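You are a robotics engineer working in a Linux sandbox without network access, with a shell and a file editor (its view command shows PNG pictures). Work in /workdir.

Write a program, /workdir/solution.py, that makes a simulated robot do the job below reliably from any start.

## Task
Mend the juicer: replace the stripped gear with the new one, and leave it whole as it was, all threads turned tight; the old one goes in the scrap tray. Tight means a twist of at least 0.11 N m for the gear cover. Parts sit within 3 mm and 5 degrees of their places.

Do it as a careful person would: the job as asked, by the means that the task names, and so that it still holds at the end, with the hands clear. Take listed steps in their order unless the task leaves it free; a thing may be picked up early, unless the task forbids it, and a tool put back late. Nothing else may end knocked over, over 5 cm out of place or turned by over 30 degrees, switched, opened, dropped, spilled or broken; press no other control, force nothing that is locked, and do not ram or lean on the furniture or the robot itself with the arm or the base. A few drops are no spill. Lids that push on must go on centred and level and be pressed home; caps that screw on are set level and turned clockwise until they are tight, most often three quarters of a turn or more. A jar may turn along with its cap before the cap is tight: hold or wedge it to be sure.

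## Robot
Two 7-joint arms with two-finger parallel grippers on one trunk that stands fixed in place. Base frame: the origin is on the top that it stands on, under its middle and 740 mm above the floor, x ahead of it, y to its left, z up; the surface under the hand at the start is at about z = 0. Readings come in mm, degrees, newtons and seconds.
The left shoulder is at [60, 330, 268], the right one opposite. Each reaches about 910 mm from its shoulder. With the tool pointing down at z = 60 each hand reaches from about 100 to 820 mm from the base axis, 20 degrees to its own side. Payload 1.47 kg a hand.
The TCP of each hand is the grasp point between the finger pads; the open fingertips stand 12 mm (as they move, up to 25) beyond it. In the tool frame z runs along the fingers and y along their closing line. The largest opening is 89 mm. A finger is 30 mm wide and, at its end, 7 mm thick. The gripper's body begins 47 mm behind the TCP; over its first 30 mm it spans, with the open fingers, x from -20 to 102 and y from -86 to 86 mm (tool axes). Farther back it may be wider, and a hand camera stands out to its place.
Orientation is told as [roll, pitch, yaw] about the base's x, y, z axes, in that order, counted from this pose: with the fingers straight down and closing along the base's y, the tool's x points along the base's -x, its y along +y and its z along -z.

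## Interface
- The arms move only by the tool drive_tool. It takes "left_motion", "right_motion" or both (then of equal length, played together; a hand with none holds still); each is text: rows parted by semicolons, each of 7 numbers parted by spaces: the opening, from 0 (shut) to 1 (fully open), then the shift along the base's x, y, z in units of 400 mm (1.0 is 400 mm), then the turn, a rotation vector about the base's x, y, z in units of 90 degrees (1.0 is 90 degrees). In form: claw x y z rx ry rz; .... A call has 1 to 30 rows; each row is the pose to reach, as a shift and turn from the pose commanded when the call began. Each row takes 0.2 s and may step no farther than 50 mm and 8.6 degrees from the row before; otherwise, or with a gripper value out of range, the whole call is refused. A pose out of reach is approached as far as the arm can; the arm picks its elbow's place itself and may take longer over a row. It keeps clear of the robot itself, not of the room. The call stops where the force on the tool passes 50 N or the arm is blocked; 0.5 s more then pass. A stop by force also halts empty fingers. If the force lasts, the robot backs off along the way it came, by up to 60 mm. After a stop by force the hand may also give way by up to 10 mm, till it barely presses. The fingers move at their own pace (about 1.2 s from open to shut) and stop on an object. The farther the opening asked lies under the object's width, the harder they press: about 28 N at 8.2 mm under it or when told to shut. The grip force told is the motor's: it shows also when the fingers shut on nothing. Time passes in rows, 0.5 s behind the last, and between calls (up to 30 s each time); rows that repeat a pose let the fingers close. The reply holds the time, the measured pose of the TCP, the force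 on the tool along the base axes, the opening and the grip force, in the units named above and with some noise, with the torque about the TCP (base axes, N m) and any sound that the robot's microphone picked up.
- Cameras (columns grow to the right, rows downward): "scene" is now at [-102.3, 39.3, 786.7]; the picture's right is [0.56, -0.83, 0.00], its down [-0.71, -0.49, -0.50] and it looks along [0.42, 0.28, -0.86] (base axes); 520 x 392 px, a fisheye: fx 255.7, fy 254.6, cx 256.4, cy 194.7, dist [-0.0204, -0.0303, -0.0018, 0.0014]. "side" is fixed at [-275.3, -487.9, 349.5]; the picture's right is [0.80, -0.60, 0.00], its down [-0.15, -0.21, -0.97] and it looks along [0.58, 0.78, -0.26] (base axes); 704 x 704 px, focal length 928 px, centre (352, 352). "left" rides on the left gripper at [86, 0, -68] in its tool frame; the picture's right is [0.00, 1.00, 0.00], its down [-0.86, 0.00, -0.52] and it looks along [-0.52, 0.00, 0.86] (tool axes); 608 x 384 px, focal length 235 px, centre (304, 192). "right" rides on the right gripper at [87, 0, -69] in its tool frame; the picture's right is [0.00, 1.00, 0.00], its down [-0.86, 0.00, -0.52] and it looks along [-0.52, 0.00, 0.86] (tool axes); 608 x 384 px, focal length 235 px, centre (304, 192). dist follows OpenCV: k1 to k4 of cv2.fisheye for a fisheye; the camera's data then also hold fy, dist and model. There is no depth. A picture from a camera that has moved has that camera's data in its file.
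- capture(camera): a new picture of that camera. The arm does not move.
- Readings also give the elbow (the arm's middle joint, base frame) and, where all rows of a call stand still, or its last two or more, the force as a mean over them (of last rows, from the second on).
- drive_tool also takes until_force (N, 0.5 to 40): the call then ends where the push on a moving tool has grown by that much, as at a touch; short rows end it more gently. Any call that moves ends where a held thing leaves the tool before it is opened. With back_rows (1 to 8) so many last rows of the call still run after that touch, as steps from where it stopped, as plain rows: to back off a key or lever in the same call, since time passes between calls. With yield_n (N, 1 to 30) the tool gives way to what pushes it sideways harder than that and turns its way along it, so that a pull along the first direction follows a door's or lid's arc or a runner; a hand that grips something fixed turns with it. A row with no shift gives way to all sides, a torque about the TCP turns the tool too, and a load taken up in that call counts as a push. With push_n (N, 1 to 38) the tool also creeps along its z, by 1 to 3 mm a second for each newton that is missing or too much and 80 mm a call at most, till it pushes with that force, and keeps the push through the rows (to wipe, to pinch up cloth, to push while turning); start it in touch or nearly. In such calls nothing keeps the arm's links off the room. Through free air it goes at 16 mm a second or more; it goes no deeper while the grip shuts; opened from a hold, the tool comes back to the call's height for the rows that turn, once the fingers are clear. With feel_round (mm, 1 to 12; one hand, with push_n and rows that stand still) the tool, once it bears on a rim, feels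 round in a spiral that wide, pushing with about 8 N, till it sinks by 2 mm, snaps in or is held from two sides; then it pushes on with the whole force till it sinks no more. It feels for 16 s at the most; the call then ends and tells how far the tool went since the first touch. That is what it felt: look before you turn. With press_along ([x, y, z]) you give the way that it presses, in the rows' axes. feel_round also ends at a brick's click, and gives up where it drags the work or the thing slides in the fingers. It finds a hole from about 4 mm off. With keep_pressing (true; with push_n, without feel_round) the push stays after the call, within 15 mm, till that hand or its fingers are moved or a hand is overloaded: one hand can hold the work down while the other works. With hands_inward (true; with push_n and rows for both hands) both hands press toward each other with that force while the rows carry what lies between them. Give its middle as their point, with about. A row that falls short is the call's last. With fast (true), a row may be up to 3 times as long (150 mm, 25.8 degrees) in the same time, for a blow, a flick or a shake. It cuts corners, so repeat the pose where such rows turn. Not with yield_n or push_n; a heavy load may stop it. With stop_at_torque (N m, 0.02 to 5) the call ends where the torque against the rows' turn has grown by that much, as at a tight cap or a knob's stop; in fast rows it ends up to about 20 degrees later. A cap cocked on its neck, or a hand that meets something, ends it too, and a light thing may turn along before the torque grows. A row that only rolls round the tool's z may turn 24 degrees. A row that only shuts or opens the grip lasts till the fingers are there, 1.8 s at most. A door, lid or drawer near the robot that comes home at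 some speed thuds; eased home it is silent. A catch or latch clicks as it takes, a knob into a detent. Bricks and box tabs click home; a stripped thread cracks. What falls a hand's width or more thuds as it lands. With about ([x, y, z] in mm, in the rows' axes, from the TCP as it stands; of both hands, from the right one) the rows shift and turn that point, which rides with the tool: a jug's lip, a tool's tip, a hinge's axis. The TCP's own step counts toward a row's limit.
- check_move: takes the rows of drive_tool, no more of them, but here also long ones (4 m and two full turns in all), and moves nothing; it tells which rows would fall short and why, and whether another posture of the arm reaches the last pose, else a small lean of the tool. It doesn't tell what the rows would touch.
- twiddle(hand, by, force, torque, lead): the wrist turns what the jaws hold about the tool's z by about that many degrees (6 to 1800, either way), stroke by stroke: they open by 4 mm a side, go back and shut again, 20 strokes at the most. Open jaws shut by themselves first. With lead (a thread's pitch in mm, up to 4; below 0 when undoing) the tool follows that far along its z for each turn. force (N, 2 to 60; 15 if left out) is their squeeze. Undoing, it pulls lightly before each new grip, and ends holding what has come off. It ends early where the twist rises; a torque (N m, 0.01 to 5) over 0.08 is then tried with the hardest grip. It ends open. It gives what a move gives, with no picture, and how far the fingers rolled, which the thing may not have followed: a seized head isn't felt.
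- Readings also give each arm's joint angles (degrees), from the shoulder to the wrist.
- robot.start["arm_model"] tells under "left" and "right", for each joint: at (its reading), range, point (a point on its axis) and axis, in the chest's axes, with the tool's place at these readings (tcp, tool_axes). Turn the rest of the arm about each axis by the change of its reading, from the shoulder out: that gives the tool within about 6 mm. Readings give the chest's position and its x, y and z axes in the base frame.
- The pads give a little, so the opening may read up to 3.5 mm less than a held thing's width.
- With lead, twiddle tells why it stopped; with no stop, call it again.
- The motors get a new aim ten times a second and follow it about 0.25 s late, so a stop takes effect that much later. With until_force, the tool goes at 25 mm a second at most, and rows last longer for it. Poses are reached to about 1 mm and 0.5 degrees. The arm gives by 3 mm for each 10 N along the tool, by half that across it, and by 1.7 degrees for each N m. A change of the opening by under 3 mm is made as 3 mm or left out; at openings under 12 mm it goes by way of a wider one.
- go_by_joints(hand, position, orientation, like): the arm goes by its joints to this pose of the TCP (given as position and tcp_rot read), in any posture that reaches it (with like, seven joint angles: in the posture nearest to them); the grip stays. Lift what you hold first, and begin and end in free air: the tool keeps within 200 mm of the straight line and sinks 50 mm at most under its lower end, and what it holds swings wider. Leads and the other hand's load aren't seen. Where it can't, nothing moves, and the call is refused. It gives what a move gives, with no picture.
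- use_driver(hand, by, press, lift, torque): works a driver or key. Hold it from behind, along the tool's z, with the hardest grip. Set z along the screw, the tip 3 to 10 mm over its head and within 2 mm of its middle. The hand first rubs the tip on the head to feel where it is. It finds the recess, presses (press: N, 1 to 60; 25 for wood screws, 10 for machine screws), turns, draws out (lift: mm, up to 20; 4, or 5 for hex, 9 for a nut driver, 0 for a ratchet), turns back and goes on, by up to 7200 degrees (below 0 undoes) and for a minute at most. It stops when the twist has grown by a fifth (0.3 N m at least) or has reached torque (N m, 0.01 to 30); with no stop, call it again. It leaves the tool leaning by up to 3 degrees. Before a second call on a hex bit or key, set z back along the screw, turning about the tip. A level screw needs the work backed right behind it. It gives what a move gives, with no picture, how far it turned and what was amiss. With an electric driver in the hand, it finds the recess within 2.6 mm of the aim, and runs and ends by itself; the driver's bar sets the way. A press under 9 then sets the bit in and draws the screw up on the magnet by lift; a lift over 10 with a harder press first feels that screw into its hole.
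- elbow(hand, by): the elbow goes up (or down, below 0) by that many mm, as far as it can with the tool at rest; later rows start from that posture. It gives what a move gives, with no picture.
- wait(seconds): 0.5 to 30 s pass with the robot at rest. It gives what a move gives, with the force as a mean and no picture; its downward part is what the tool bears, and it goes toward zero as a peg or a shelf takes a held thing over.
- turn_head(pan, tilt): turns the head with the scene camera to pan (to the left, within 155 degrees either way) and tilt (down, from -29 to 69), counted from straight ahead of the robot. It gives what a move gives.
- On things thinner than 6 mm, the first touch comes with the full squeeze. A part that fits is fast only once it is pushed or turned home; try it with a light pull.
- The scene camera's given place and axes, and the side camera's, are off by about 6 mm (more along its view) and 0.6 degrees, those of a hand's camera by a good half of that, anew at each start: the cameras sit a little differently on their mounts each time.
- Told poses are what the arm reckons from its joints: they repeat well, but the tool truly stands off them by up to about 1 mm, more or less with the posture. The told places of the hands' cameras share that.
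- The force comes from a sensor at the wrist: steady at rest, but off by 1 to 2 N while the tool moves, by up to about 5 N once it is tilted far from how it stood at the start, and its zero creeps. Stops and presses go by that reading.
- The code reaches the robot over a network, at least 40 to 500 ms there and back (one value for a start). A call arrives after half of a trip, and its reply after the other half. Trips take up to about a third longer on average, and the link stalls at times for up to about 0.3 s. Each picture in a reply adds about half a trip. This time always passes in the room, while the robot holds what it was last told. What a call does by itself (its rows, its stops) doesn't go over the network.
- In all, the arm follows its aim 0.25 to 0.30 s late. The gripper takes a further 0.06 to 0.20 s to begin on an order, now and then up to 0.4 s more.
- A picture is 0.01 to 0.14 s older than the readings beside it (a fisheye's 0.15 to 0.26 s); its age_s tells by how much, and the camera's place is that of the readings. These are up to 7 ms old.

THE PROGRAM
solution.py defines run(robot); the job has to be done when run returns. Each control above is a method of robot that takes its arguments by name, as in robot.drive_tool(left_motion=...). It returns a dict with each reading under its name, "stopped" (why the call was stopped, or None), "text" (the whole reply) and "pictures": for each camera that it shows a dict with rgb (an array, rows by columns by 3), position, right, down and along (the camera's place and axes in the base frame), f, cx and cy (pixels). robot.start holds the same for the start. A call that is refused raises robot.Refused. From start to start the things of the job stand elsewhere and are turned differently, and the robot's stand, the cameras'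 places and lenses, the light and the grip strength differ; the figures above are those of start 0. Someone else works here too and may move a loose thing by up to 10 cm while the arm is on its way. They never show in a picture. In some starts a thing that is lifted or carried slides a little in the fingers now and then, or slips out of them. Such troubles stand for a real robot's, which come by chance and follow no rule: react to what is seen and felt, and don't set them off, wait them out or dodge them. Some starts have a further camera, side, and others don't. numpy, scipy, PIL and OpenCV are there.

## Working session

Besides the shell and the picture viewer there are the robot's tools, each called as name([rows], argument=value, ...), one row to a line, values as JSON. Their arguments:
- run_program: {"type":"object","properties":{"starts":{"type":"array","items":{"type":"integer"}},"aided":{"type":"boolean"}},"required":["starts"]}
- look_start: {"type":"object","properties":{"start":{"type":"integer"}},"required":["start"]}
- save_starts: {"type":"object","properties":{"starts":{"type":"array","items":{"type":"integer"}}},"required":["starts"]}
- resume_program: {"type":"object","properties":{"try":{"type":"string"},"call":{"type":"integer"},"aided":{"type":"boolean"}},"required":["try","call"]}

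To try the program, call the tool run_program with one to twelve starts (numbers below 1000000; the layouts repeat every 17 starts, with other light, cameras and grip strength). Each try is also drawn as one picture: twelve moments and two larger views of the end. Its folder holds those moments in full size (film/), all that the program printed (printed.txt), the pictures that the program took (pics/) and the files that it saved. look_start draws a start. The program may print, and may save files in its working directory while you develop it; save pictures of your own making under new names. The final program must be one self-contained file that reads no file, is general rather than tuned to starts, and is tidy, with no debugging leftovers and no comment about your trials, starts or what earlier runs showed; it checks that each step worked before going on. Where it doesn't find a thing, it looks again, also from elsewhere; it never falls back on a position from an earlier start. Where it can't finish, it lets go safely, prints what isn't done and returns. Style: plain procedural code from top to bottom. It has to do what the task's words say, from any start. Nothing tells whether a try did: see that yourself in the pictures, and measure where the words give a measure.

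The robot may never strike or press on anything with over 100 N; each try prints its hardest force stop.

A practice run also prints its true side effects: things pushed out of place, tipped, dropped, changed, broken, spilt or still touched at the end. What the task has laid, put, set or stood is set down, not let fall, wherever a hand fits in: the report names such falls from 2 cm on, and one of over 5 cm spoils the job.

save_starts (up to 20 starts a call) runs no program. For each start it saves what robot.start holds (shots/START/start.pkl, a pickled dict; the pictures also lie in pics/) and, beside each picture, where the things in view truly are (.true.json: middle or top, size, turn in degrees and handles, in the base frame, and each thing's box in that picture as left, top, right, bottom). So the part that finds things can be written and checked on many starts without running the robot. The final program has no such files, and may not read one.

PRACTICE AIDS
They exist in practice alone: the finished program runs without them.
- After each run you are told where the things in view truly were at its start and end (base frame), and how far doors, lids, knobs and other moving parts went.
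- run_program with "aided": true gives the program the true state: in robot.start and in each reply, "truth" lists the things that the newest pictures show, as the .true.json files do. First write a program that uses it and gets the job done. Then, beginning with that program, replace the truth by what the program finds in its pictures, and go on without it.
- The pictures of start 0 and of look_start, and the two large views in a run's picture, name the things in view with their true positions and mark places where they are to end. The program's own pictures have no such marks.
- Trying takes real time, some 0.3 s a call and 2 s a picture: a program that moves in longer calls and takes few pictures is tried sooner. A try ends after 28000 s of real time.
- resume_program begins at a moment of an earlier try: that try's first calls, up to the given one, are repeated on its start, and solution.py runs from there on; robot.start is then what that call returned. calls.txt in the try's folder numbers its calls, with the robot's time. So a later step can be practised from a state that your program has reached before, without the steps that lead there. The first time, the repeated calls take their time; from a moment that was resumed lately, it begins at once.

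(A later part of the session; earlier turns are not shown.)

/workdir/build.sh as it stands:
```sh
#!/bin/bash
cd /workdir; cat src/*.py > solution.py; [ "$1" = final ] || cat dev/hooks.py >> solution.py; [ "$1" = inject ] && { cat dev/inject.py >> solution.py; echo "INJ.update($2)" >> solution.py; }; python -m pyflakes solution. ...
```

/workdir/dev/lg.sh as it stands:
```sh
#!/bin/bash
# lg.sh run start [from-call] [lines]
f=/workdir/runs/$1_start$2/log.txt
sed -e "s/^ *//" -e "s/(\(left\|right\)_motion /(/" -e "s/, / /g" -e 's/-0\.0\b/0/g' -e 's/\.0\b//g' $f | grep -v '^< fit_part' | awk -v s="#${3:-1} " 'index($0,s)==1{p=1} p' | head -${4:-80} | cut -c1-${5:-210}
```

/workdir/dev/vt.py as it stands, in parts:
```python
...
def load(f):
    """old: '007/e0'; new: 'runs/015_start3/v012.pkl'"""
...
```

run_program(starts=[143,144,145,146,148,149,151,152], aided=true)

```text
start 143: the program ran to its end; ended at 626 s after 369 calls; force stops 0; side effects: none; picture: runs/051_start143/film.png
truly, at the start (base frame, mm): juicer base middle [277.0, 204.0, 40.0], turned -111.0 degrees; new gear middle [104.0, -53.0, 10.0], turned -28.0 degrees; juice jug middle [273.0, 194.0, 115.0], turned -111.0 degrees; strainer middle [277.0, 204.0, 147.0], turned -111.0 degrees; juicing cone middle [277.0, 204.0, 165.0], turned -111.0 degrees; gear cover middle [277.0, 204.0, 87.0], turned -111.0 degrees; press scrap top [235.0, -200.0, 4.0], turned -90.0 degrees; juicer leaflet middle [528.0, 364.0, 133.0], turned -76.0 degrees
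truly, at the end (base frame, mm): juicer base middle [277.0, 204.0, 40.0], turned -111.0 degrees; new gear middle [264.0, 173.0, 72.0], turned 151.0 degrees; drive gear middle [277.0, 204.0, 122.0], turned -103.0 degrees; juice jug middle [272.0, 193.0, 115.0], turned -112.0 degrees; strainer middle [276.0, 204.0, 147.0], turned -112.0 degrees; juicing cone middle [277.0, 205.0, 165.0], turned -96.0 degrees; gear cover middle [277.0, 204.0, 87.0], turned -48.0 degrees; stripped gear middle [232.0, -206.0, 13.0], turned -127.0 degrees; press scrap top [235.0, -200.0, 4.0], turned -90.0 degrees; juicer leaflet middle [528.0, 364.0, 133.0], turned -76.0 degrees
DROP jug h206 r60 -> tilt 0 z133 r2 d61 #50
Done. The gear cover took a twist of 0.19 N m.
end 368 calls 53 pics 810 s real; cpu 20

start 144: the program ran to its end; ended at 603 s after 312 calls; force stops 0; side effects: none; picture: runs/051_start144/film.png
truly, at the start (base frame, mm): juicer base middle [244.0, 287.0, 40.0], turned -67.0 degrees; new gear middle [261.0, 21.0, 10.0], turned 69.0 degrees; juice jug middle [248.0, 277.0, 115.0], turned -67.0 degrees; strainer middle [244.0, 287.0, 147.0], turned -67.0 degrees; juicing cone middle [244.0, 287.0, 165.0], turned -67.0 degrees; gear cover middle [244.0, 287.0, 87.0], turned -67.0 degrees; press scrap top [157.0, 24.0, 4.0], turned -81.0 degrees; scrap tray middle [157.0, 24.0, 13.0], turned -81.0 degrees; juicer leaflet middle [543.0, 430.0, 133.0], turned -105.0 degrees; ring gear middle [220.0, -200.0, 29.0], turned -90.0 degrees
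truly, at the end (base frame, mm): juicer base middle [244.0, 287.0, 40.0], turned -67.0 degrees; new gear middle [257.0, 255.0, 72.0], turned 84.0 degrees; juice jug middle [248.0, 277.0, 115.0], turned -67.0 degrees; strainer middle [243.0, 287.0, 147.0], turned -67.0 degrees; juicing cone middle [243.0, 288.0, 165.0], turned -67.0 degrees; gear cover middle [244.0, 287.0, 87.0], turned -176.0 degrees; stripped gear middle [164.0, 29.0, 13.0], turned -67.0 degrees; press scrap top [157.0, 24.0, 4.0], turned -81.0 degrees; juicer leaflet middle [543.0, 430.0, 133.0], turned -105.0 degrees; scrap tray middle [157.0, 24.0, 13.0], turned -81.0 degrees
Done. The gear cover took a twist of 0.18 N m.
end 312 calls 41 pics 802 s real; cpu 18

start 145: the program ran to its end; ended at 553 s after 330 calls; force stops 1, the hardest at 53 N; side effects: none; picture: runs/051_start145/film.png
truly, at the start (base frame, mm): juicer base middle [279.0, 275.0, 40.0], turned -154.0 degrees; new gear middle [165.0, 118.0, 10.0], turned -96.0 degrees; juice jug middle [270.0, 271.0, 115.0], turned -154.0 degrees; strainer middle [279.0, 275.0, 147.0], turned -154.0 degrees; juicing cone middle [279.0, 275.0, 165.0], turned -154.0 degrees; gear cover middle [279.0, 275.0, 87.0], turned -154.0 degrees; press scrap top [143.0, -11.0, 4.0], turned -10.0 degrees; nylon planet gear middle [270.0, -330.0, 19.0], turned -90.0 degrees; steel planet gear middle [270.0, -380.0, 19.0], turned -90.0 degrees; planet carrier middle [265.0, -260.0, 23.0], turned -90.0 degrees; nylon planet gear middle [220.0, -330.0, 19.0], turned -90.0 degrees; steel planet gear middle [220.0, -380.0, 19.0], turned -90.0 degrees; drill nose middle [200.0, -520.0, 67.0], turned -90.0 degrees; gear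 board middle [220.0, -290.0, 12.0], turned 0.0 degrees; ring gear middle [220.0, -200.0, 29.0], turned -90.0 degrees; wear plate middle [175.0, -260.0, 23.0], turned -90.0 degrees
truly, at the end (base frame, mm): juicer base middle [279.0, 275.0, 40.0], turned -154.0 degrees; new gear middle [249.0, 261.0, 72.0], turned -66.0 degrees; juice jug middle [270.0, 271.0, 115.0], turned -153.0 degrees; strainer middle [280.0, 275.0, 147.0], turned -151.0 degrees; juicing cone middle [279.0, 275.0, 165.0], turned -154.0 degrees; gear cover middle [279.0, 275.0, 87.0], turned -146.0 degrees; stripped gear middle [142.0, -14.0, 14.0], turned 173.0 degrees; press scrap top [143.0, -11.0, 4.0], turned -10.0 degrees; juicer leaflet middle [526.0, 362.0, 133.0], turned -89.0 degrees; scrap tray middle [143.0, -11.0, 13.0], turned -10.0 degrees
DROP jug h54 r272 -> tilt 0 z44 r269 d18 #51
Done. The gear cover took a twist of 0.17 N m.
end 329 calls 48 pics 698 s real; cpu 19

start 146: the program ran to its end; ended at 196 s after 142 calls; force stops 0; side effects: none; picture: runs/051_start146/film.png
truly, at the start (base frame, mm): juicer base middle [170.0, 182.0, 40.0], turned -86.0 degrees; new gear middle [241.0, -51.0, 10.0], turned 81.0 degrees; juice jug middle [171.0, 171.0, 115.0], turned -86.0 degrees; strainer middle [170.0, 182.0, 147.0], turned -86.0 degrees; juicing cone middle [170.0, 182.0, 165.0], turned -86.0 degrees; gear cover middle [170.0, 182.0, 87.0], turned -86.0 degrees; press scrap top [235.0, -200.0, 4.0], turned -90.0 degrees; juicer leaflet middle [489.0, 417.0, 133.0], turned -99.0 degrees
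truly, at the end (base frame, mm): juicer base middle [170.0, 182.0, 40.0], turned -86.0 degrees; new gear middle [241.0, -51.0, 10.0], turned 81.0 degrees; drive gear middle [169.0, 181.0, 122.0], turned -84.0 degrees; juice jug middle [172.0, 172.0, 116.0], turned -86.0 degrees; strainer middle [176.0, 186.0, 174.0], turned -44.0 degrees; juicing cone middle [304.0, 130.0, 26.0], turned -87.0 degrees; gear cover middle [170.0, 182.0, 87.0], turned -85.0 degrees; press scrap top [235.0, -200.0, 4.0], turned -90.0 degrees; scrap tray middle [235.0, -200.0, 13.0], turned -90.0 degrees; ring gear middle [270.0, -350.0, 29.0], turned -90.0 degrees
DROP jug h206 r87 -> tilt 34 z120 r13 d88 #49
#59 !! recover jug/check_part jug/examine jug the jug is not where it was
#68 !! recover jug/check_part jug/level_strainer/examine jug the jug is not where it was
#76 !! recover jug/check_part jug/examine jug the hand cannot get there
#83 !! recover jug/check_part jug/examine jug the hand cannot get there
#90 !! recover jug/check_part jug/examine jug the hand cannot get there
#97 !! recover jug/check_part jug/examine jug the hand cannot get there
#104 !! recover jug/check_part jug/examine jug the hand cannot get there
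#111 !! recover jug/check_part jug/examine jug the hand cannot get there
Stopped because the hand cannot get there.
Not done: the stripped gear is not in the scrap tray.
Not done: not fitted or not tight: new gear, cover, jug, cone.
end 141 calls 39 pics 228 s real; cpu 16

start 148: the program ran to its end; ended at 512 s after 365 calls; force stops 0; side effects: none; picture: runs/051_start148/film.png
truly, at the start (base frame, mm): juicer base middle [347.0, 184.0, 40.0], turned -108.0 degrees; new gear middle [95.0, -49.0, 10.0], turned -167.0 degrees; juice jug middle [344.0, 174.0, 115.0], turned -108.0 degrees; strainer middle [347.0, 184.0, 147.0], turned -108.0 degrees; juicing cone middle [347.0, 184.0, 165.0], turned -108.0 degrees; gear cover middle [347.0, 184.0, 87.0], turned -108.0 degrees; press scrap top [206.0, 39.0, 4.0], turned 110.0 degrees; juicer leaflet middle [659.0, 142.0, 133.0], turned -141.0 degrees
truly, at the end (base frame, mm): juicer base middle [347.0, 184.0, 40.0], turned -108.0 degrees; new gear middle [337.0, 152.0, 72.0], turned 164.0 degrees; drive gear middle [347.0, 184.0, 122.0], turned -179.0 degrees; juice jug middle [363.0, 8.0, 48.0], turned -128.0 degrees; strainer middle [354.0, 17.0, 78.0], turned -127.0 degrees; juicing cone middle [431.0, -2.0, 26.0], turned -110.0 degrees; gear cover middle [347.0, 184.0, 87.0], turned -58.0 degrees; stripped gear middle [211.0, 34.0, 13.0], turned -107.0 degrees; press scrap top [206.0, 39.0, 4.0], turned 111.0 degrees; scrap tray middle [206.0, 39.0, 13.0], turned 111.0 degrees; juicer leaflet middle [659.0, 142.0, 133.0], turned -141.0 degrees
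DROP jug h210 r62 -> tilt 27 z27 r166 d105 #278
#285 !! recover jug/check_part jug/examine jug the hand cannot get there
#292 !! recover jug/check_part jug/examine jug the hand cannot get there
#299 !! recover jug/check_part jug/examine jug the hand cannot get there
#306 !! recover jug/check_part jug/examine jug the hand cannot get there
#313 !! recover jug/check_part jug/examine jug the hand cannot get there
#320 !! recover jug/check_part jug/examine jug the hand cannot get there
#327 !! recover jug/check_part jug/examine jug the hand cannot get there
#334 !! recover jug/check_part jug/examine jug the hand cannot get there
Stopped because the hand cannot get there.
Not done: not fitted or not tight: jug, cone.
end 364 calls 60 pics 697 s real; cpu 21

start 149: the program ran to its end; ended at 666 s after 363 calls; force stops 0; side effects: none; picture: runs/051_start149/film.png
truly, at the start (base frame, mm): juicer base middle [328.0, -125.0, 40.0], turned 90.0 degrees; new gear middle [139.0, -89.0, 10.0], turned 149.0 degrees; juice jug middle [328.0, -114.0, 115.0], turned 90.0 degrees; strainer middle [328.0, -125.0, 147.0], turned 90.0 degrees; juicing cone middle [328.0, -125.0, 165.0], turned 90.0 degrees; gear cover middle [328.0, -125.0, 87.0], turned 90.0 degrees; press scrap top [159.0, 52.0, 4.0], turned -144.0 degrees; juicer leaflet middle [314.0, -588.0, 133.0], turned 147.0 degrees; scrap tray middle [159.0, 52.0, 13.0], turned -144.0 degrees
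truly, at the end (base frame, mm): juicer base middle [328.0, -125.0, 40.0], turned 90.0 degrees; juice jug middle [328.0, -114.0, 115.0], turned 91.0 degrees; strainer middle [328.0, -125.0, 147.0], turned 91.0 degrees; juicing cone middle [329.0, -126.0, 165.0], turned 75.0 degrees; gear cover middle [328.0, -125.0, 87.0], turned -70.0 degrees; stripped gear middle [163.0, 48.0, 14.0], turned 90.0 degrees; press scrap top [159.0, 52.0, 4.0], turned -144.0 degrees; scrap tray middle [159.0, 52.0, 13.0], turned -144.0 degrees
DROP jug h115 r155 -> tilt 0 z44 r175 d21 #300
Done. The gear cover took a twist of 0.19 N m.
end 362 calls 52 pics 845 s real; cpu 19

start 151: the program ran to its end; ended at 730 s after 490 calls; force stops 0; side effects: none; picture: runs/051_start151/film.png
truly, at the start (base frame, mm): juicer base middle [193.0, 58.0, 40.0], turned -52.0 degrees; new gear middle [109.0, -83.0, 10.0], turned -84.0 degrees; juice jug middle [199.0, 49.0, 115.0], turned -52.0 degrees; strainer middle [193.0, 58.0, 147.0], turned -52.0 degrees; juicing cone middle [193.0, 58.0, 165.0], turned -52.0 degrees; gear cover middle [193.0, 58.0, 87.0], turned -52.0 degrees; press scrap top [192.0, -216.0, 4.0], turned 104.0 degrees; juicer leaflet middle [573.0, 262.0, 133.0], turned -88.0 degrees; scrap tray middle [192.0, -216.0, 13.0], turned 104.0 degrees; ring gear middle [220.0, -400.0, 29.0], turned -90.0 degrees
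truly, at the end (base frame, mm): juicer base middle [193.0, 58.0, 40.0], turned -52.0 degrees; new gear middle [214.0, 31.0, 72.0], turned 125.0 degrees; drive gear middle [193.0, 58.0, 122.0], turned -37.0 degrees; juice jug middle [336.0, 32.0, 55.0], turned -151.0 degrees; strainer middle [359.0, 6.0, 61.0], turned -151.0 degrees; juicing cone middle [290.0, 175.0, 26.0], turned -52.0 degrees; gear cover middle [193.0, 58.0, 87.0], turned -3.0 degrees; stripped gear middle [190.0, -215.0, 14.0], turned 158.0 degrees; press scrap top [192.0, -216.0, 4.0], turned 104.0 degrees; ring gear middle [220.0, -400.0, 29.0], turned -90.0 degrees; planet carrier middle [265.0, -460.0, 23.0], turned -90.0 degrees
#185 !! move new gear base/grip new gear the fingers did not come down round the new gear
DROP jug h206 r1 -> tilt 90 z-26 r174 d175 #328
#338 !! recover jug/check_part jug/examine jug the hand cannot get there
#352 !! recover jug/check_part jug/examine jug the jug is not where it was
#363 !! recover jug/check_part jug/examine jug the hand cannot get there
#370 !! recover jug/check_part jug/examine jug the hand cannot get there
#377 !! recover jug/check_part jug/examine jug the hand cannot get there
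#395 !! recover jug/check_part jug/examine jug the jug is not where it was
#409 !! recover jug/check_part jug/examine jug the jug is not where it was
Stopped because the jug is nowhere to be seen.
Not done: not fitted or not tight: jug, cone.
end 489 calls 115 pics 910 s real; cpu 34

start 152: the program ran to its end; ended at 300 s after 240 calls; force stops 0; side effects: none; picture: runs/051_start152/film.png
truly, at the start (base frame, mm): juicer base middle [133.0, 186.0, 40.0], turned -30.0 degrees; new gear middle [271.0, -18.0, 10.0], turned -83.0 degrees; juice jug middle [142.0, 181.0, 115.0], turned -30.0 degrees; strainer middle [133.0, 186.0, 147.0], turned -30.0 degrees; juicing cone middle [133.0, 186.0, 165.0], turned -30.0 degrees; gear cover middle [133.0, 186.0, 87.0], turned -30.0 degrees; press scrap top [342.0, 130.0, 4.0], turned -73.0 degrees; drill leaflet middle [411.0, 749.0, 133.0], turned 45.0 degrees; scrap tray middle [342.0, 130.0, 13.0], turned -73.0 degrees; nylon planet gear middle [467.0, 424.0, 19.0], turned 45.0 degrees; steel planet gear middle [502.0, 460.0, 19.0], turned 45.0 degrees; planet carrier middle [421.0, 371.0, 23.0], turned 45.0 degrees; nylon planet gear middle [502.0, 389.0, 19.0], turned 45.0 degrees; steel planet gear middle [537.0, 424.0, 19.0], turned 45.0 degrees; ring gear middle [410.0, 297.0, 29.0], turned 45.0 degrees; gear board middle [474.0, 361.0, 12.0], turned 135.0 degrees
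truly, at the end (base frame, mm): juicer base middle [133.0, 186.0, 40.0], turned -30.0 degrees; new gear middle [271.0, -18.0, 10.0], turned -83.0 degrees; drive gear middle [133.0, 186.0, 122.0], turned -30.0 degrees; juice jug middle [209.0, -11.0, 52.0], turned 66.0 degrees; strainer middle [143.0, -31.0, 31.0], turned 23.0 degrees; juicing cone middle [141.0, 8.0, 26.0], turned -50.0 degrees; gear cover middle [133.0, 186.0, 87.0], turned -30.0 degrees; press scrap top [342.0, 130.0, 4.0], turned -73.0 degrees
DROP jug h207 r113 -> tilt 164 z-1 r217 d104 #50
#63 !! recover jug/check_part jug/examine jug the jug is not where it was
#83 !! recover jug/find_again jug/search jug 0 the jug is nowhere to be seen
#93 !! recover jug/check_part jug/examine jug the jug is not where it was
#113 !! recover jug/find_again jug/search jug 0 the jug is nowhere to be seen
#123 !! recover jug/check_part jug/examine jug the jug is not where it was
#143 !! recover jug/find_again jug/search jug 0 the jug is nowhere to be seen
#157 !! recover jug/check_part jug/examine jug the jug is not where it was
#177 !! recover jug/find_again jug/search jug 0 the jug is nowhere to be seen
Stopped because the jug is nowhere to be seen.
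Not done: the stripped gear is not in the scrap tray.
Not done: not fitted or not tight: new gear, cover, jug, cone.
end 239 calls 100 pics 366 s real; cpu 28
```

```bash
cd /workdir && grep -n -B7 -A6 "passed 50\|over 50\|force on the tool passed\|force passed" runs/051_start145/log.txt | sed -e 's/  */ /g' | cut -c1-260 | head -40; grep -h "stopped" runs/051_start145/log.txt | sed -e 's/  */ /g' | cut -c1-260 | head; echo; dev/lg.sh 051 151 176 22 200
```

```text
105- #48 t92.1 drive ((right_motion 21) (until_force 9.00)) [202.6, 237.6, 237.5] [0.0, -0.1, -154.0] F [-0.4, 0.1, -1.3] M [-0.06, 0.05, -0.01] w 10.8 J7 47.8 
106- H juice jug in tool [73.9 -0.0 19.4] tilt 0 footz 192.0
107- H strainer in tool [85.0 -0.1 -12.6] tilt 0 footz 236.0
108- > put_aside 
109- #49 check_move every row is in reach
110- GAP 38 put_aside 
111- > set_down [362.7 17.4 45.5] -154.03 0.00
112: #50 t96.7 drive ((right_motion 16)) [369.7, 23.9, 96.7] [-0.5, 1.7, -154.6] F [-1.8, -1.0, 5.2] M [-0.04, -0.08, -0.03] w 23.2 J7 19.4 stops so far: 1, the hardest at 53 N | stopped in row 16 (right hand): the force on the tool passed its limit at 53 N (t
113- H juice jug in tool [54.6 3.1 72.3] tilt 0 footz 0.0
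114- H strainer in tool [67.6 3.0 40.7] tilt 0 footz 44.0
115- #51 t99.4 drive ((right_motion 8)) [370.5, 23.6, 95.7] [-0.5, 1.7, -154.7] F [-0.3, -2.1, 4.7] M [-0.02, -0.08, -0.03] w 0.0 J7 19.3 stops so far: 1, the hardest at 53 N
116- H juice jug in tool [55.3 -0.3 71.4] tilt 0 footz 0.0
117- H strainer in tool [67.4 -0.9 39.7] tilt 0 footz 44.0
118-DROP jug h54 r272 -> tilt 0 z44 r269 d18
 #50 t96.7 drive ((right_motion 16)) [369.7, 23.9, 96.7] [-0.5, 1.7, -154.6] F [-1.8, -1.0, 5.2] M [-0.04, -0.08, -0.03] w 23.2 J7 19.4 stops so far: 1, the hardest at 53 N | stopped in row 16 (right hand): the force on the tool passed its limit at 53 N (the r
 !! Trouble('the hand was stopped on its way: injected')

#176 capture v029
< recognise old gear [189.7 -213.1 4] = [188.5 -212.9 4] err [-1.5 2.1]
< examine old gear = {..} 
> move new gear base
> change_hands 
> park left
#177 t282.5 drive ((15)) [139.4 -0.3 580.2] [0.2 -0.3 -134.9] F [0.8 -0.1 -1.1] M [0.01 0.12 0] w 22.4 J7 107.9 
#178 t286 go_by ((hand left) (position (327.88 537.12 598.52)) (orientation (0.75 -4.93 -38.69)) (like (-150.00 5.00 116.56 52.00))) [327.4 537.3 598.7] [0.7 -5 -38.7] F [0.5 -0.1 -0.9] M [0 0.06 0] w
#179 t288.4 go_by ((hand right) (position (153.39 -630.43 581.32)) (orientation (-0.93 0.39 -139.81)) (like (-72.70 -8.00 0.00 62.00))) [152.8 -630.3 581.3] [-1 0.5 -139.7] F [0.5 -0.2 0] M [0.04 0.07
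#180 t292.7 drive ((18)) [407.3 -129.8 379.8] [0 -0.3 -150.1] F [0.3 -0.4 0] M [0.06 0.03 0] w 35.6 J7 -39.3 
> grip new gear
> examine new gear
#181 check_move every row is in reach
GAP 24 examine new gear
#182 t298.9 drive ((21)) [110.9 -80.7 103.4] [-0.1 0.2 150.1] F [0.6 0.1 -0.1] M [-0.01 0.07 0.01] w 21.6 J7 68.2 
#183 capture v030
< recognise new gear [110.9 -80.4 0] = [110.1 -83.8 0] err [1.1 -0.8]
< examine new gear = {..} 
#184 t301.1 drive ((4)) [110.3 -84.3 49.9] [0.1 -0.2 149.8] F [0.4 -0.1 0.2] M [0.02 0.05 0.01] w 21.6 J7 78.4 
T new gear [81 -20 10] tilt 0 yaw -86 footz 0 moved 69
#185 t304 drive ((11) (until_force 2.50)) [110.6 -83.7 28.4] [0.1 -0.3 149.8] F [0.3 -0.2 0] M [0.05 0.03 0.01] w 21.6 J7 83.7 
T new gear [76 -10 10] tilt 0 yaw -85 footz 0 moved 11
```

```bash
cd /workdir && for s in 143 144 145 149; do grep -A8 "> strainer_askew" runs/051_start$s/log.txt | grep "until_force" | sed -e 's/  */ /g' | cut -c1-140; done
```

```text
 #61 t110.1 drive ((right_motion 13) (until_force 3.00)) [277.4, 204.8, 160.2] [0.1, 0.1, -0.1] F [0.0, -0.3, 0.9] M [-0.01, 0.03, 0.0] w 36
 #344 t589.6 drive ((right_motion 13) (until_force 3.00)) [276.3, 204.5, 160.2] [0.0, 0.1, 14.6] F [-0.2, -0.2, 0.5] M [0.02, 0.0, -0.02] w 
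 #288 t560.3 drive ((right_motion 13) (until_force 3.00)) [242.7, 286.6, 161.1] [-0.1, 0.1, -165.2] F [-1.4, -0.1, 0.7] M [-0.08, -0.22, 0.0
 #299 t508.0 drive ((right_motion 13) (until_force 3.00)) [280.0, 275.1, 160.5] [0.0, -0.1, -60.0] F [-0.2, 0.2, 0.7] M [-0.06, -0.06, -0.01
 #338 t624.2 drive ((left_motion 12) (until_force 3.00)) [328.1, -124.7, 160.7] [-0.1, 0.0, -14.9] F [0.0, 0.3, 0.3] M [0.01, 0.03, -0.01] w
```

```bash
cd /workdir && ./build.sh final && awk 'length>120{print FILENAME": "FNR}' solution.py; python - <<'E'
import re,ast
s=open('/workdir/solution.py').read()
print('triple blanks', len(re.findall(r'\n\n\n\n',s)))
t=ast.parse(s)
names=[n.name for n in t.body if isinstance(n,(ast.FunctionDef,ast.ClassDef))]+[x.id for n in t.body if isinstance(n,ast.Assign) for x in n.targets if isinstance(x,ast.Name)]
print('unused',[n for n in names if len(re.findall(r'\b%s\b'%n,s))<2])
E
grep -n -B2 -A2 "^# ------" solution.py | cut -c1-100; cp solution.py dev/final_052.py
```

```text
1634 solution.py
triple blanks 0
unused ['run']
93-def at_height(place, z):
94-    return np.array([place[0], place[1], z], float)
95:# ---------------------------------------------------------------- arms
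96-
97-def order(control, **arguments):
--
250-          orientation=angles.tolist(), like=[float(angle) for angle in joints])
251-    trust_readings(hand)
252:# ---------------------------------------------------------------- pictures
253-
254-def make_view(picture, camera):
--
454-
455-
456:# ---------------------------------------------------------------- free space
457-
458-def carve(view):
--
750-
751-
752:# ---------------------------------------------------------------- finding things
753-
754-def held_foot():
--
1021-
1022-
1023:# ---------------------------------------------------------------- picking up and setting down
1024-
1025-def over_handle():
--
1165-
1166-
1167:# ---------------------------------------------------------------- the cover's thread
1168-
1169-def stroke_range():
--
1279-
1280-
1281:# ---------------------------------------------------------------- building up
1282-
1283-def widest_on_top():
--
1394-
1395-
1396:# ---------------------------------------------------------------- mishaps
1397-
1398-def check_part(name):
--
1461-
1462-
1463:# ---------------------------------------------------------------- the job
1464-
1465-def awkwardness(hand, place):
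```

```bash
cd /workdir && for f in src/10_motion.py src/20_vision.py; do printf '\n\n' | cat - $f > /tmp/x && mv /tmp/x $f; done; ./build.sh final && grep -n -B3 "^# ------" solution.py | head -9 | cut -c1-80; cp solution.py dev/final_052.py
```

```text
1638 solution.py
94-    return np.array([place[0], place[1], z], float)
95-
96-
97:# ---------------------------------------------------------------- arms
--
253-    trust_readings(hand)
254-
255-
256:# ---------------------------------------------------------------- pictures
```

run_program(starts=[228,229,230,231,232,233,234,235,236,237,238,239])

```text
start 228: the program ran to its end; ended at 570 s after 339 calls; force stops 0; side effects: none; picture: runs/052_start228/film.png
truly, at the start (base frame, mm): juicer base middle [277.0, 204.0, 40.0], turned -111.0 degrees; new gear middle [104.0, -53.0, 10.0], turned -28.0 degrees; juice jug middle [273.0, 194.0, 115.0], turned -111.0 degrees; strainer middle [277.0, 204.0, 147.0], turned -111.0 degrees; juicing cone middle [277.0, 204.0, 165.0], turned -111.0 degrees; gear cover middle [277.0, 204.0, 87.0], turned -111.0 degrees; press scrap top [235.0, -200.0, 4.0], turned -90.0 degrees; juicer leaflet middle [528.0, 364.0, 133.0], turned -76.0 degrees
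truly, at the end (base frame, mm): juicer base middle [277.0, 204.0, 40.0], turned -111.0 degrees; drive gear middle [276.0, 204.0, 122.0], turned -96.0 degrees; juice jug middle [274.0, 194.0, 115.0], turned -112.0 degrees; strainer middle [278.0, 204.0, 147.0], turned -112.0 degrees; juicing cone middle [277.0, 204.0, 165.0], turned -96.0 degrees; gear cover middle [277.0, 204.0, 87.0], turned -46.0 degrees; stripped gear middle [237.0, -201.0, 13.0], turned -141.0 degrees; press scrap top [235.0, -200.0, 4.0], turned -90.0 degrees; juicer leaflet middle [528.0, 364.0, 133.0], turned -76.0 degrees
Done. The gear cover took a twist of 0.17 N m.

start 229: the program ran to its end; ended at 454 s after 310 calls; force stops 0; side effects: none; picture: runs/052_start229/film.png
truly, at the start (base frame, mm): juicer base middle [244.0, 287.0, 40.0], turned -67.0 degrees; new gear middle [261.0, 21.0, 10.0], turned 69.0 degrees; juice jug middle [248.0, 277.0, 115.0], turned -67.0 degrees; strainer middle [244.0, 287.0, 147.0], turned -67.0 degrees; juicing cone middle [244.0, 287.0, 165.0], turned -67.0 degrees; gear cover middle [244.0, 287.0, 87.0], turned -67.0 degrees; press scrap top [157.0, 24.0, 4.0], turned -81.0 degrees; juicer leaflet middle [543.0, 430.0, 133.0], turned -105.0 degrees; scrap tray middle [157.0, 24.0, 13.0], turned -81.0 degrees; ring gear middle [220.0, -200.0, 29.0], turned -90.0 degrees
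truly, at the end (base frame, mm): juicer base middle [244.0, 287.0, 40.0], turned -67.0 degrees; new gear middle [257.0, 255.0, 72.0], turned 84.0 degrees; juice jug middle [248.0, 277.0, 115.0], turned -68.0 degrees; strainer middle [244.0, 287.0, 147.0], turned -68.0 degrees; juicing cone middle [244.0, 287.0, 165.0], turned -66.0 degrees; gear cover middle [244.0, 287.0, 87.0], turned -175.0 degrees; stripped gear middle [156.0, 27.0, 14.0], turned -67.0 degrees; press scrap top [157.0, 24.0, 4.0], turned -81.0 degrees; juicer leaflet middle [543.0, 430.0, 133.0], turned -105.0 degrees; scrap tray middle [157.0, 24.0, 13.0], turned -81.0 degrees
Done. The gear cover took a twist of 0.18 N m.

start 230: the program ran to its end; ended at 494 s after 312 calls; force stops 0; side effects: none; picture: runs/052_start230/film.png
truly, at the start (base frame, mm): juicer base middle [279.0, 275.0, 40.0], turned -154.0 degrees; new gear middle [165.0, 118.0, 10.0], turned -96.0 degrees; juice jug middle [270.0, 271.0, 115.0], turned -154.0 degrees; strainer middle [279.0, 275.0, 147.0], turned -154.0 degrees; juicing cone middle [279.0, 275.0, 165.0], turned -154.0 degrees; gear cover middle [279.0, 275.0, 87.0], turned -154.0 degrees; press scrap top [143.0, -11.0, 4.0], turned -10.0 degrees; drill leaflet middle [539.0, -520.0, 133.0], turned -90.0 degrees; juicer leaflet middle [526.0, 362.0, 133.0], turned -89.0 degrees; planet carrier middle [265.0, -260.0, 23.0], turned -90.0 degrees
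truly, at the end (base frame, mm): juicer base middle [279.0, 275.0, 40.0], turned -154.0 degrees; new gear middle [248.0, 261.0, 72.0], turned -67.0 degrees; juice jug middle [269.0, 270.0, 115.0], turned -155.0 degrees; strainer middle [279.0, 275.0, 147.0], turned -155.0 degrees; juicing cone middle [279.0, 275.0, 165.0], turned -155.0 degrees; gear cover middle [279.0, 275.0, 87.0], turned -134.0 degrees; stripped gear middle [149.0, -7.0, 14.0], turned 176.0 degrees; press scrap top [143.0, -11.0, 4.0], turned -10.0 degrees; juicer leaflet middle [526.0, 362.0, 133.0], turned -89.0 degrees; scrap tray middle [143.0, -11.0, 13.0], turned -10.0 degrees
Done. The gear cover took a twist of 0.20 N m.

start 231: the program ran to its end; ended at 541 s after 330 calls; force stops 0; side effects: none; picture: runs/052_start231/film.png
truly, at the start (base frame, mm): juicer base middle [170.0, 182.0, 40.0], turned -86.0 degrees; new gear middle [241.0, -51.0, 10.0], turned 81.0 degrees; juice jug middle [171.0, 171.0, 115.0], turned -86.0 degrees; strainer middle [170.0, 182.0, 147.0], turned -86.0 degrees; juicing cone middle [170.0, 182.0, 165.0], turned -86.0 degrees; gear cover middle [170.0, 182.0, 87.0], turned -86.0 degrees; press scrap top [235.0, -200.0, 4.0], turned -90.0 degrees; juicer leaflet middle [489.0, 417.0, 133.0], turned -99.0 degrees
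truly, at the end (base frame, mm): juicer base middle [170.0, 182.0, 40.0], turned -86.0 degrees; new gear middle [173.0, 148.0, 72.0], turned -13.0 degrees; juice jug middle [171.0, 171.0, 115.0], turned -86.0 degrees; strainer middle [170.0, 182.0, 147.0], turned -85.0 degrees; juicing cone middle [170.0, 182.0, 165.0], turned -56.0 degrees; gear cover middle [170.0, 182.0, 87.0], turned 161.0 degrees; stripped gear middle [239.0, -199.0, 14.0], turned -86.0 degrees; press scrap top [235.0, -200.0, 4.0], turned -90.0 degrees; juicer leaflet middle [489.0, 417.0, 133.0], turned -99.0 degrees
Done. The gear cover took a twist of 0.19 N m.

start 232: the program ran to its end; ended at 597 s after 338 calls; force stops 0; side effects: none; picture: runs/052_start232/film.png
truly, at the start (base frame, mm): juicer base middle [182.0, 25.0, 40.0], turned -90.0 degrees; new gear middle [186.0, -96.0, 10.0], turned -29.0 degrees; juice jug middle [182.0, 14.0, 115.0], turned -90.0 degrees; strainer middle [182.0, 25.0, 147.0], turned -90.0 degrees; juicing cone middle [182.0, 25.0, 165.0], turned -90.0 degrees; gear cover middle [182.0, 25.0, 87.0], turned -90.0 degrees; press scrap top [251.0, -274.0, 4.0], turned -152.0 degrees; juicer leaflet middle [463.0, 252.0, 133.0], turned -98.0 degrees; scrap tray middle [251.0, -274.0, 13.0], turned -152.0 degrees; ring gear middle [270.0, -450.0, 29.0], turned -90.0 degrees
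truly, at the end (base frame, mm): juicer base middle [182.0, 25.0, 40.0], turned -90.0 degrees; new gear middle [182.0, -9.0, 72.0], turned 121.0 degrees; drive gear middle [182.0, 25.0, 122.0], turned -75.0 degrees; juice jug middle [181.0, 14.0, 115.0], turned -90.0 degrees; strainer middle [181.0, 25.0, 147.0], turned -90.0 degrees; juicing cone middle [181.0, 25.0, 165.0], turned -90.0 degrees; gear cover middle [182.0, 25.0, 87.0], turned -42.0 degrees; stripped gear middle [252.0, -275.0, 13.0], turned 75.0 degrees; press scrap top [251.0, -274.0, 4.0], turned -152.0 degrees; scrap tray middle [251.0, -274.0, 13.0], turned -152.0 degrees; juicer leaflet middle [463.0, 252.0, 133.0], turned -98.0 degrees
Done. The gear cover took a twist of 0.17 N m.

start 233: the program ran to its end; ended at 580 s after 348 calls; force stops 0; side effects: none; picture: runs/052_start233/film.png
truly, at the start (base frame, mm): juicer base middle [347.0, 184.0, 40.0], turned -108.0 degrees; new gear middle [95.0, -49.0, 10.0], turned -167.0 degrees; juice jug middle [344.0, 174.0, 115.0], turned -108.0 degrees; strainer middle [347.0, 184.0, 147.0], turned -108.0 degrees; juicing cone middle [347.0, 184.0, 165.0], turned -108.0 degrees; gear cover middle [347.0, 184.0, 87.0], turned -108.0 degrees; press scrap top [206.0, 39.0, 4.0], turned 110.0 degrees; juicer leaflet middle [659.0, 142.0, 133.0], turned -141.0 degrees; scrap tray middle [206.0, 39.0, 13.0], turned 110.0 degrees
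truly, at the end (base frame, mm): juicer base middle [347.0, 184.0, 40.0], turned -108.0 degrees; new gear middle [337.0, 152.0, 72.0], turned -107.0 degrees; juice jug middle [344.0, 174.0, 115.0], turned -108.0 degrees; strainer middle [347.0, 185.0, 147.0], turned -108.0 degrees; juicing cone middle [347.0, 184.0, 165.0], turned 133.0 degrees; gear cover middle [347.0, 184.0, 87.0], turned -42.0 degrees; stripped gear middle [205.0, 41.0, 14.0], turned -107.0 degrees; press scrap top [206.0, 39.0, 4.0], turned 110.0 degrees; scrap tray middle [206.0, 39.0, 13.0], turned 110.0 degrees; juicer leaflet middle [659.0, 142.0, 133.0], turned -141.0 degrees
Done. The gear cover took a twist of 0.19 N m.

start 234: the program ran to its end; ended at 516 s after 334 calls; force stops 0; side effects: none; picture: runs/052_start234/film.png
truly, at the start (base frame, mm): juicer base middle [328.0, -125.0, 40.0], turned 90.0 degrees; new gear middle [139.0, -89.0, 10.0], turned 149.0 degrees; juice jug middle [328.0, -114.0, 115.0], turned 90.0 degrees; strainer middle [328.0, -125.0, 147.0], turned 90.0 degrees; juicing cone middle [328.0, -125.0, 165.0], turned 90.0 degrees; gear cover middle [328.0, -125.0, 87.0], turned 90.0 degrees; press scrap top [159.0, 52.0, 4.0], turned -144.0 degrees; juicer leaflet middle [314.0, -588.0, 133.0], turned 147.0 degrees
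truly, at the end (base frame, mm): juicer base middle [328.0, -125.0, 40.0], turned 90.0 degrees; juice jug middle [328.0, -115.0, 115.0], turned 92.0 degrees; strainer middle [329.0, -126.0, 147.0], turned 92.0 degrees; juicing cone middle [328.0, -125.0, 165.0], turned 105.0 degrees; gear cover middle [328.0, -125.0, 87.0], turned -72.0 degrees; stripped gear middle [156.0, 56.0, 14.0], turned 165.0 degrees; press scrap top [159.0, 52.0, 4.0], turned -144.0 degrees; scrap tray middle [159.0, 52.0, 13.0], turned -144.0 degrees
Done. The gear cover took a twist of 0.18 N m.

start 235: the program ran to its end; ended at 603 s after 340 calls; force stops 0; side effects: none; picture: runs/052_start235/film.png
truly, at the start (base frame, mm): juicer base middle [406.0, -54.0, 40.0], turned 138.0 degrees; new gear middle [135.0, 82.0, 10.0], turned 21.0 degrees; juice jug middle [398.0, -46.0, 115.0], turned 138.0 degrees; strainer middle [406.0, -54.0, 147.0], turned 138.0 degrees; juicing cone middle [406.0, -54.0, 165.0], turned 138.0 degrees; gear cover middle [406.0, -54.0, 87.0], turned 138.0 degrees; press scrap top [127.0, -57.0, 4.0], turned 132.0 degrees; juicer leaflet middle [369.0, -486.0, 133.0], turned 137.0 degrees
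truly, at the end (base frame, mm): juicer base middle [406.0, -54.0, 40.0], turned 138.0 degrees; new gear middle [381.0, -31.0, 72.0], turned -68.0 degrees; juice jug middle [397.0, -45.0, 115.0], turned 139.0 degrees; strainer middle [405.0, -52.0, 147.0], turned 139.0 degrees; juicing cone middle [407.0, -54.0, 165.0], turned 136.0 degrees; gear cover middle [406.0, -54.0, 87.0], turned -9.0 degrees; stripped gear middle [128.0, -62.0, 14.0], turned 168.0 degrees; press scrap top [127.0, -57.0, 4.0], turned 132.0 degrees; scrap tray middle [127.0, -57.0, 13.0], turned 132.0 degrees
Done. The gear cover took a twist of 0.16 N m.

start 236: the program ran to its end; ended at 592 s after 341 calls; force stops 0; side effects: none; picture: runs/052_start236/film.png
truly, at the start (base frame, mm): juicer base middle [193.0, 58.0, 40.0], turned -52.0 degrees; new gear middle [110.0, -83.0, 10.0], turned -84.0 degrees; juice jug middle [199.0, 49.0, 115.0], turned -52.0 degrees; strainer middle [193.0, 58.0, 147.0], turned -52.0 degrees; juicing cone middle [193.0, 58.0, 165.0], turned -52.0 degrees; gear cover middle [193.0, 58.0, 87.0], turned -52.0 degrees; press scrap top [192.0, -216.0, 4.0], turned 104.0 degrees; juicer leaflet middle [573.0, 262.0, 133.0], turned -88.0 degrees; scrap tray middle [192.0, -216.0, 13.0], turned 104.0 degrees
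truly, at the end (base frame, mm): juicer base middle [193.0, 58.0, 40.0], turned -52.0 degrees; new gear middle [214.0, 31.0, 72.0], turned 96.0 degrees; juice jug middle [199.0, 49.0, 115.0], turned -52.0 degrees; strainer middle [193.0, 58.0, 147.0], turned -52.0 degrees; juicing cone middle [193.0, 58.0, 165.0], turned -32.0 degrees; gear cover middle [193.0, 58.0, 87.0], turned 8.0 degrees; stripped gear middle [197.0, -214.0, 14.0], turned 173.0 degrees; press scrap top [192.0, -216.0, 4.0], turned 104.0 degrees; scrap tray middle [192.0, -216.0, 13.0], turned 104.0 degrees
Done. The gear cover took a twist of 0.16 N m.

start 237: the program ran to its end; ended at 523 s after 356 calls; force stops 0; side effects: none; picture: runs/052_start237/film.png
truly, at the start (base frame, mm): juicer base middle [133.0, 186.0, 40.0], turned -30.0 degrees; new gear middle [271.0, -17.0, 10.0], turned -83.0 degrees; juice jug middle [142.0, 181.0, 115.0], turned -30.0 degrees; strainer middle [133.0, 186.0, 147.0], turned -30.0 degrees; juicing cone middle [133.0, 186.0, 165.0], turned -30.0 degrees; gear cover middle [133.0, 186.0, 87.0], turned -30.0 degrees; press scrap top [342.0, 130.0, 4.0], turned -73.0 degrees; drill leaflet middle [411.0, 749.0, 133.0], turned 45.0 degrees; nylon planet gear middle [467.0, 424.0, 19.0], turned 45.0 degrees; steel planet gear middle [502.0, 460.0, 19.0], turned 45.0 degrees; scrap tray middle [342.0, 130.0, 13.0], turned -73.0 degrees; planet carrier middle [421.0, 371.0, 23.0], turned 45.0 degrees; nylon planet gear middle [502.0, 389.0, 19.0], turned 45.0 degrees; steel planet gear middle [537.0, 424.0, 19.0], turned 45.0 degrees; drill nose middle [650.0, 509.0, 67.0], turned 45.0 degrees; gear board middle [474.0, 361.0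, 12.0], turned 135.0 degrees
truly, at the end (base frame, mm): juicer base middle [133.0, 186.0, 40.0], turned -30.0 degrees; new gear middle [162.0, 169.0, 72.0], turned -142.0 degrees; juice jug middle [143.0, 179.0, 115.0], turned -31.0 degrees; strainer middle [133.0, 185.0, 147.0], turned -31.0 degrees; juicing cone middle [133.0, 186.0, 165.0], turned -30.0 degrees; gear cover middle [133.0, 186.0, 87.0], turned -26.0 degrees; stripped gear middle [341.0, 131.0, 14.0], turned -30.0 degrees; press scrap top [342.0, 130.0, 4.0], turned -73.0 degrees; scrap tray middle [342.0, 130.0, 13.0], turned -73.0 degrees; ring gear middle [410.0, 297.0, 29.0], turned 45.0 degrees; planet carrier middle [421.0, 371.0, 23.0], turned 45.0 degrees; juicer leaflet middle [-234.0, 13.0, 133.0], turned 50.0 degrees; wear plate middle [484.0, 308.0, 23.0], turned 45.0 degrees
Done. The gear cover took a twist of 0.17 N m.

start 238: the program ran to its end; ended at 569 s after 379 calls; force stops 0; side effects: none; picture: runs/052_start238/film.png
truly, at the start (base frame, mm): juicer base middle [311.0, 192.0, 40.0], turned -115.0 degrees; new gear middle [165.0, 159.0, 10.0], turned -47.0 degrees; juice jug middle [306.0, 182.0, 115.0], turned -115.0 degrees; strainer middle [311.0, 192.0, 147.0], turned -115.0 degrees; juicing cone middle [311.0, 192.0, 165.0], turned -115.0 degrees; gear cover middle [311.0, 192.0, 87.0], turned -115.0 degrees; press scrap top [185.0, -50.0, 4.0], turned -90.0 degrees; juicer leaflet middle [464.0, 534.0, 133.0], turned -85.0 degrees; scrap tray middle [185.0, -50.0, 13.0], turned -90.0 degrees; ring gear middle [220.0, -200.0, 29.0], turned -90.0 degrees; planet carrier middle [265.0, -260.0, 23.0], turned -90.0 degrees
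truly, at the end (base frame, mm): juicer base middle [310.0, 192.0, 40.0], turned -115.0 degrees; new gear middle [296.0, 161.0, 72.0], turned 52.0 degrees; juice jug middle [305.0, 182.0, 115.0], turned -116.0 degrees; strainer middle [310.0, 191.0, 147.0], turned -116.0 degrees; juicing cone middle [310.0, 192.0, 165.0], turned -125.0 degrees; gear cover middle [310.0, 192.0, 87.0], turned 52.0 degrees; stripped gear middle [191.0, -49.0, 13.0], turned -160.0 degrees; press scrap top [185.0, -50.0, 4.0], turned -90.0 degrees; scrap tray middle [185.0, -50.0, 13.0], turned -90.0 degrees; juicer leaflet middle [464.0, 534.0, 133.0], turned -85.0 degrees
Done. The gear cover took a twist of 0.18 N m.

start 239: the program ran to its end; ended at 489 s after 315 calls; force stops 0; side effects: none; picture: runs/052_start239/film.png
truly, at the start (base frame, mm): juicer base middle [284.0, 180.0, 40.0], turned -60.0 degrees; new gear middle [43.0, 108.0, 10.0], turned 102.0 degrees; juice jug middle [289.0, 171.0, 115.0], turned -60.0 degrees; strainer middle [284.0, 180.0, 147.0], turned -60.0 degrees; juicing cone middle [284.0, 180.0, 165.0], turned -60.0 degrees; gear cover middle [284.0, 180.0, 87.0], turned -60.0 degrees; press scrap top [185.0, -50.0, 4.0], turned -90.0 degrees; juicer leaflet middle [546.0, 422.0, 133.0], turned -90.0 degrees; scrap tray middle [185.0, -50.0, 13.0], turned -90.0 degrees; ring gear middle [220.0, -200.0, 29.0], turned -90.0 degrees; planet carrier middle [265.0, -260.0, 23.0], turned -90.0 degrees
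truly, at the end (base frame, mm): juicer base middle [284.0, 180.0, 40.0], turned -60.0 degrees; new gear middle [301.0, 151.0, 72.0], turned 132.0 degrees; juice jug middle [290.0, 171.0, 115.0], turned -60.0 degrees; strainer middle [284.0, 181.0, 147.0], turned -60.0 degrees; juicing cone middle [284.0, 181.0, 165.0], turned -60.0 degrees; gear cover middle [284.0, 180.0, 87.0], turned 19.0 degrees; stripped gear middle [183.0, -48.0, 14.0], turned -60.0 degrees; press scrap top [185.0, -50.0, 4.0], turned -90.0 degrees; scrap tray middle [185.0, -50.0, 13.0], turned -90.0 degrees; juicer leaflet middle [546.0, 422.0, 133.0], turned -90.0 degrees
Done. The gear cover took a twist of 0.19 N m.
```

```bash
cd /workdir && ls runs/052_start235 runs/052_start235/film | head -40; ls runs/052_start235/pics | tail -8
```

```text
runs/052_start235:
calls.txt
film
film.png
pics
printed.txt
solution.py

runs/052_start235/film:
00_0s.png
01_22s.png
02_49s.png
03_87s.png
04_118s.png
05_150s.png
06_189s.png
07_234s.png
08_292s.png
09_405s.png
10_503s.png
11_603s.png
365_left.json
365_left.png
368_left.json
368_left.png
376_left.json
376_left.png
384_left.json
384_left.png
```

View /workdir/runs/052_start235/film.png

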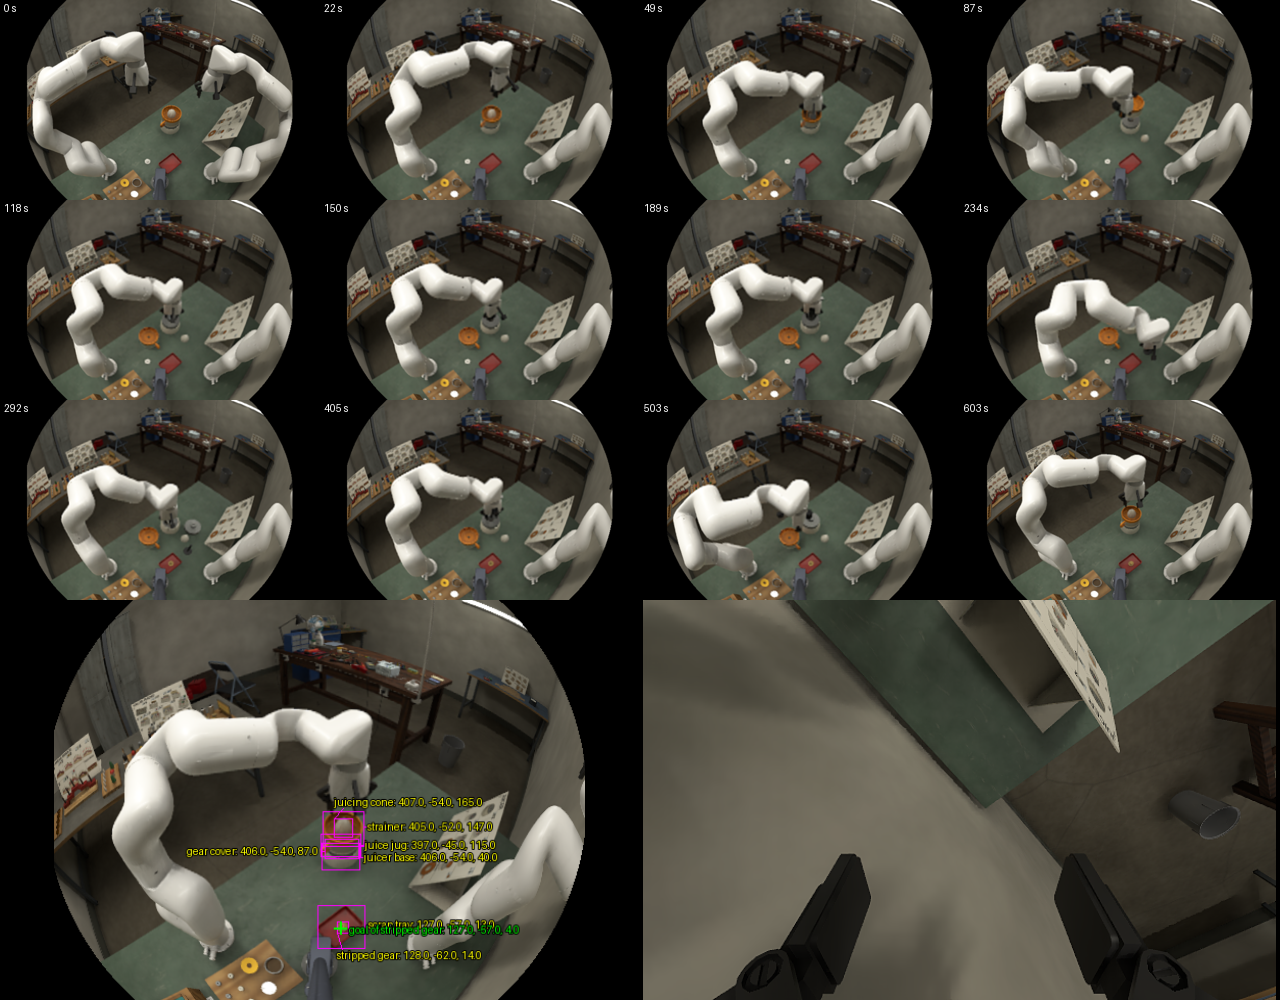

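```bash
cd /workdir && cat > dev/endoff.py <<'E'
import glob,pickle,numpy as np,sys
out=[]
for d in sorted(glob.glob('runs/0[2-9]*_start*')):
    try:
        if 'Done.' not in open(d+'/printed.txt').read(): continue
    except: continue
    vs=sorted(glob.glob(d+'/v[0-9]*.pkl'))
    if not vs: continue
    T={}
    for v in vs[-6:]:
        for t in pickle.load(open(v,'rb'))['truth'] or []:
            if 'centre' in t: T[t['name']]=t
    if not all(k in T for k in('juicer base','strainer','juice jug','juicing cone')): continue
    b=np.array(T['juicer base']['centre'][:2]); y=np.radians(T['juicer base']['yaw']); u=np.array([np.cos(y),np.sin(y)]); w=np.array([-u[1],u[0]])
    s=np.array(T['strainer']['centre'][:2])-b; j=np.array(T['juice jug']['centre'][:2])-b; c=np.array(T['juicing cone']['centre'][:2])-b
    out.append((d[5:],s@u,s@w,j@u,j@w,c@u,c@w,(T['juice jug']['yaw']-T['juicer base']['yaw']+180)%360-180,(T['strainer']['yaw']-T['juicer base']['yaw']+180)%360-180))
A=np.array([o[1:] for o in out]); print(len(A)); print(A.mean(0).round(2)); print(A.std(0).round(2))
r=np.hypot(A[:,0],A[:,1]); print('strainer off',np.percentile(r,[50,90,99,100]).round(2))
r2=np.hypot(A[:,2]-11,A[:,3]); print('jug off',np.percentile(r2,[50,90,99,100]).round(2))
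print('yaw',np.percentile(abs(A[:,6]),[50,90,99,100]),np.percentile(abs(A[:,7]),[50,90,99,100]))
for o,a,b in zip(out,r,r2):
    if a>2 or b>2.2 or abs(o[7])>2 or abs(o[8])>3: print(o[0],np.round(o[1:],1))
E
python dev/endoff.py
```

```text
100
[-0.17 -0.07 10.8  -0.09 -0.29 -0.02 -0.08 -0.03]
[0.55 0.74 0.56 0.74 0.45 0.54 1.02 1.11]
strainer off [1.   1.41 2.24 2.24]
jug off [0.76 1.38 2.   2.05]
yaw [0. 1. 4. 4.] [0. 2. 4. 4.]
029_start73 [-0.3  1.  11.1  1.1  0.   0.   3.   3. ]
029_start74 [ 1.3 -0.6 11.7  0.2  0.   0.   4.   4. ]
031_start73 [-1.  -0.2  9.4 -0.9  0.   0.  -4.  -4. ]
031_start91 [ 0.3 -1.  10.7 -1.1 -1.  -0.3 -3.  -3. ]
039_start108 [-0.4 -2.2 11.  -2.   0.   0.   0.   0. ]
042_start99 [-0.8 -2.1 10.6 -1.3 -0.7  0.7 -1.   0. ]
```

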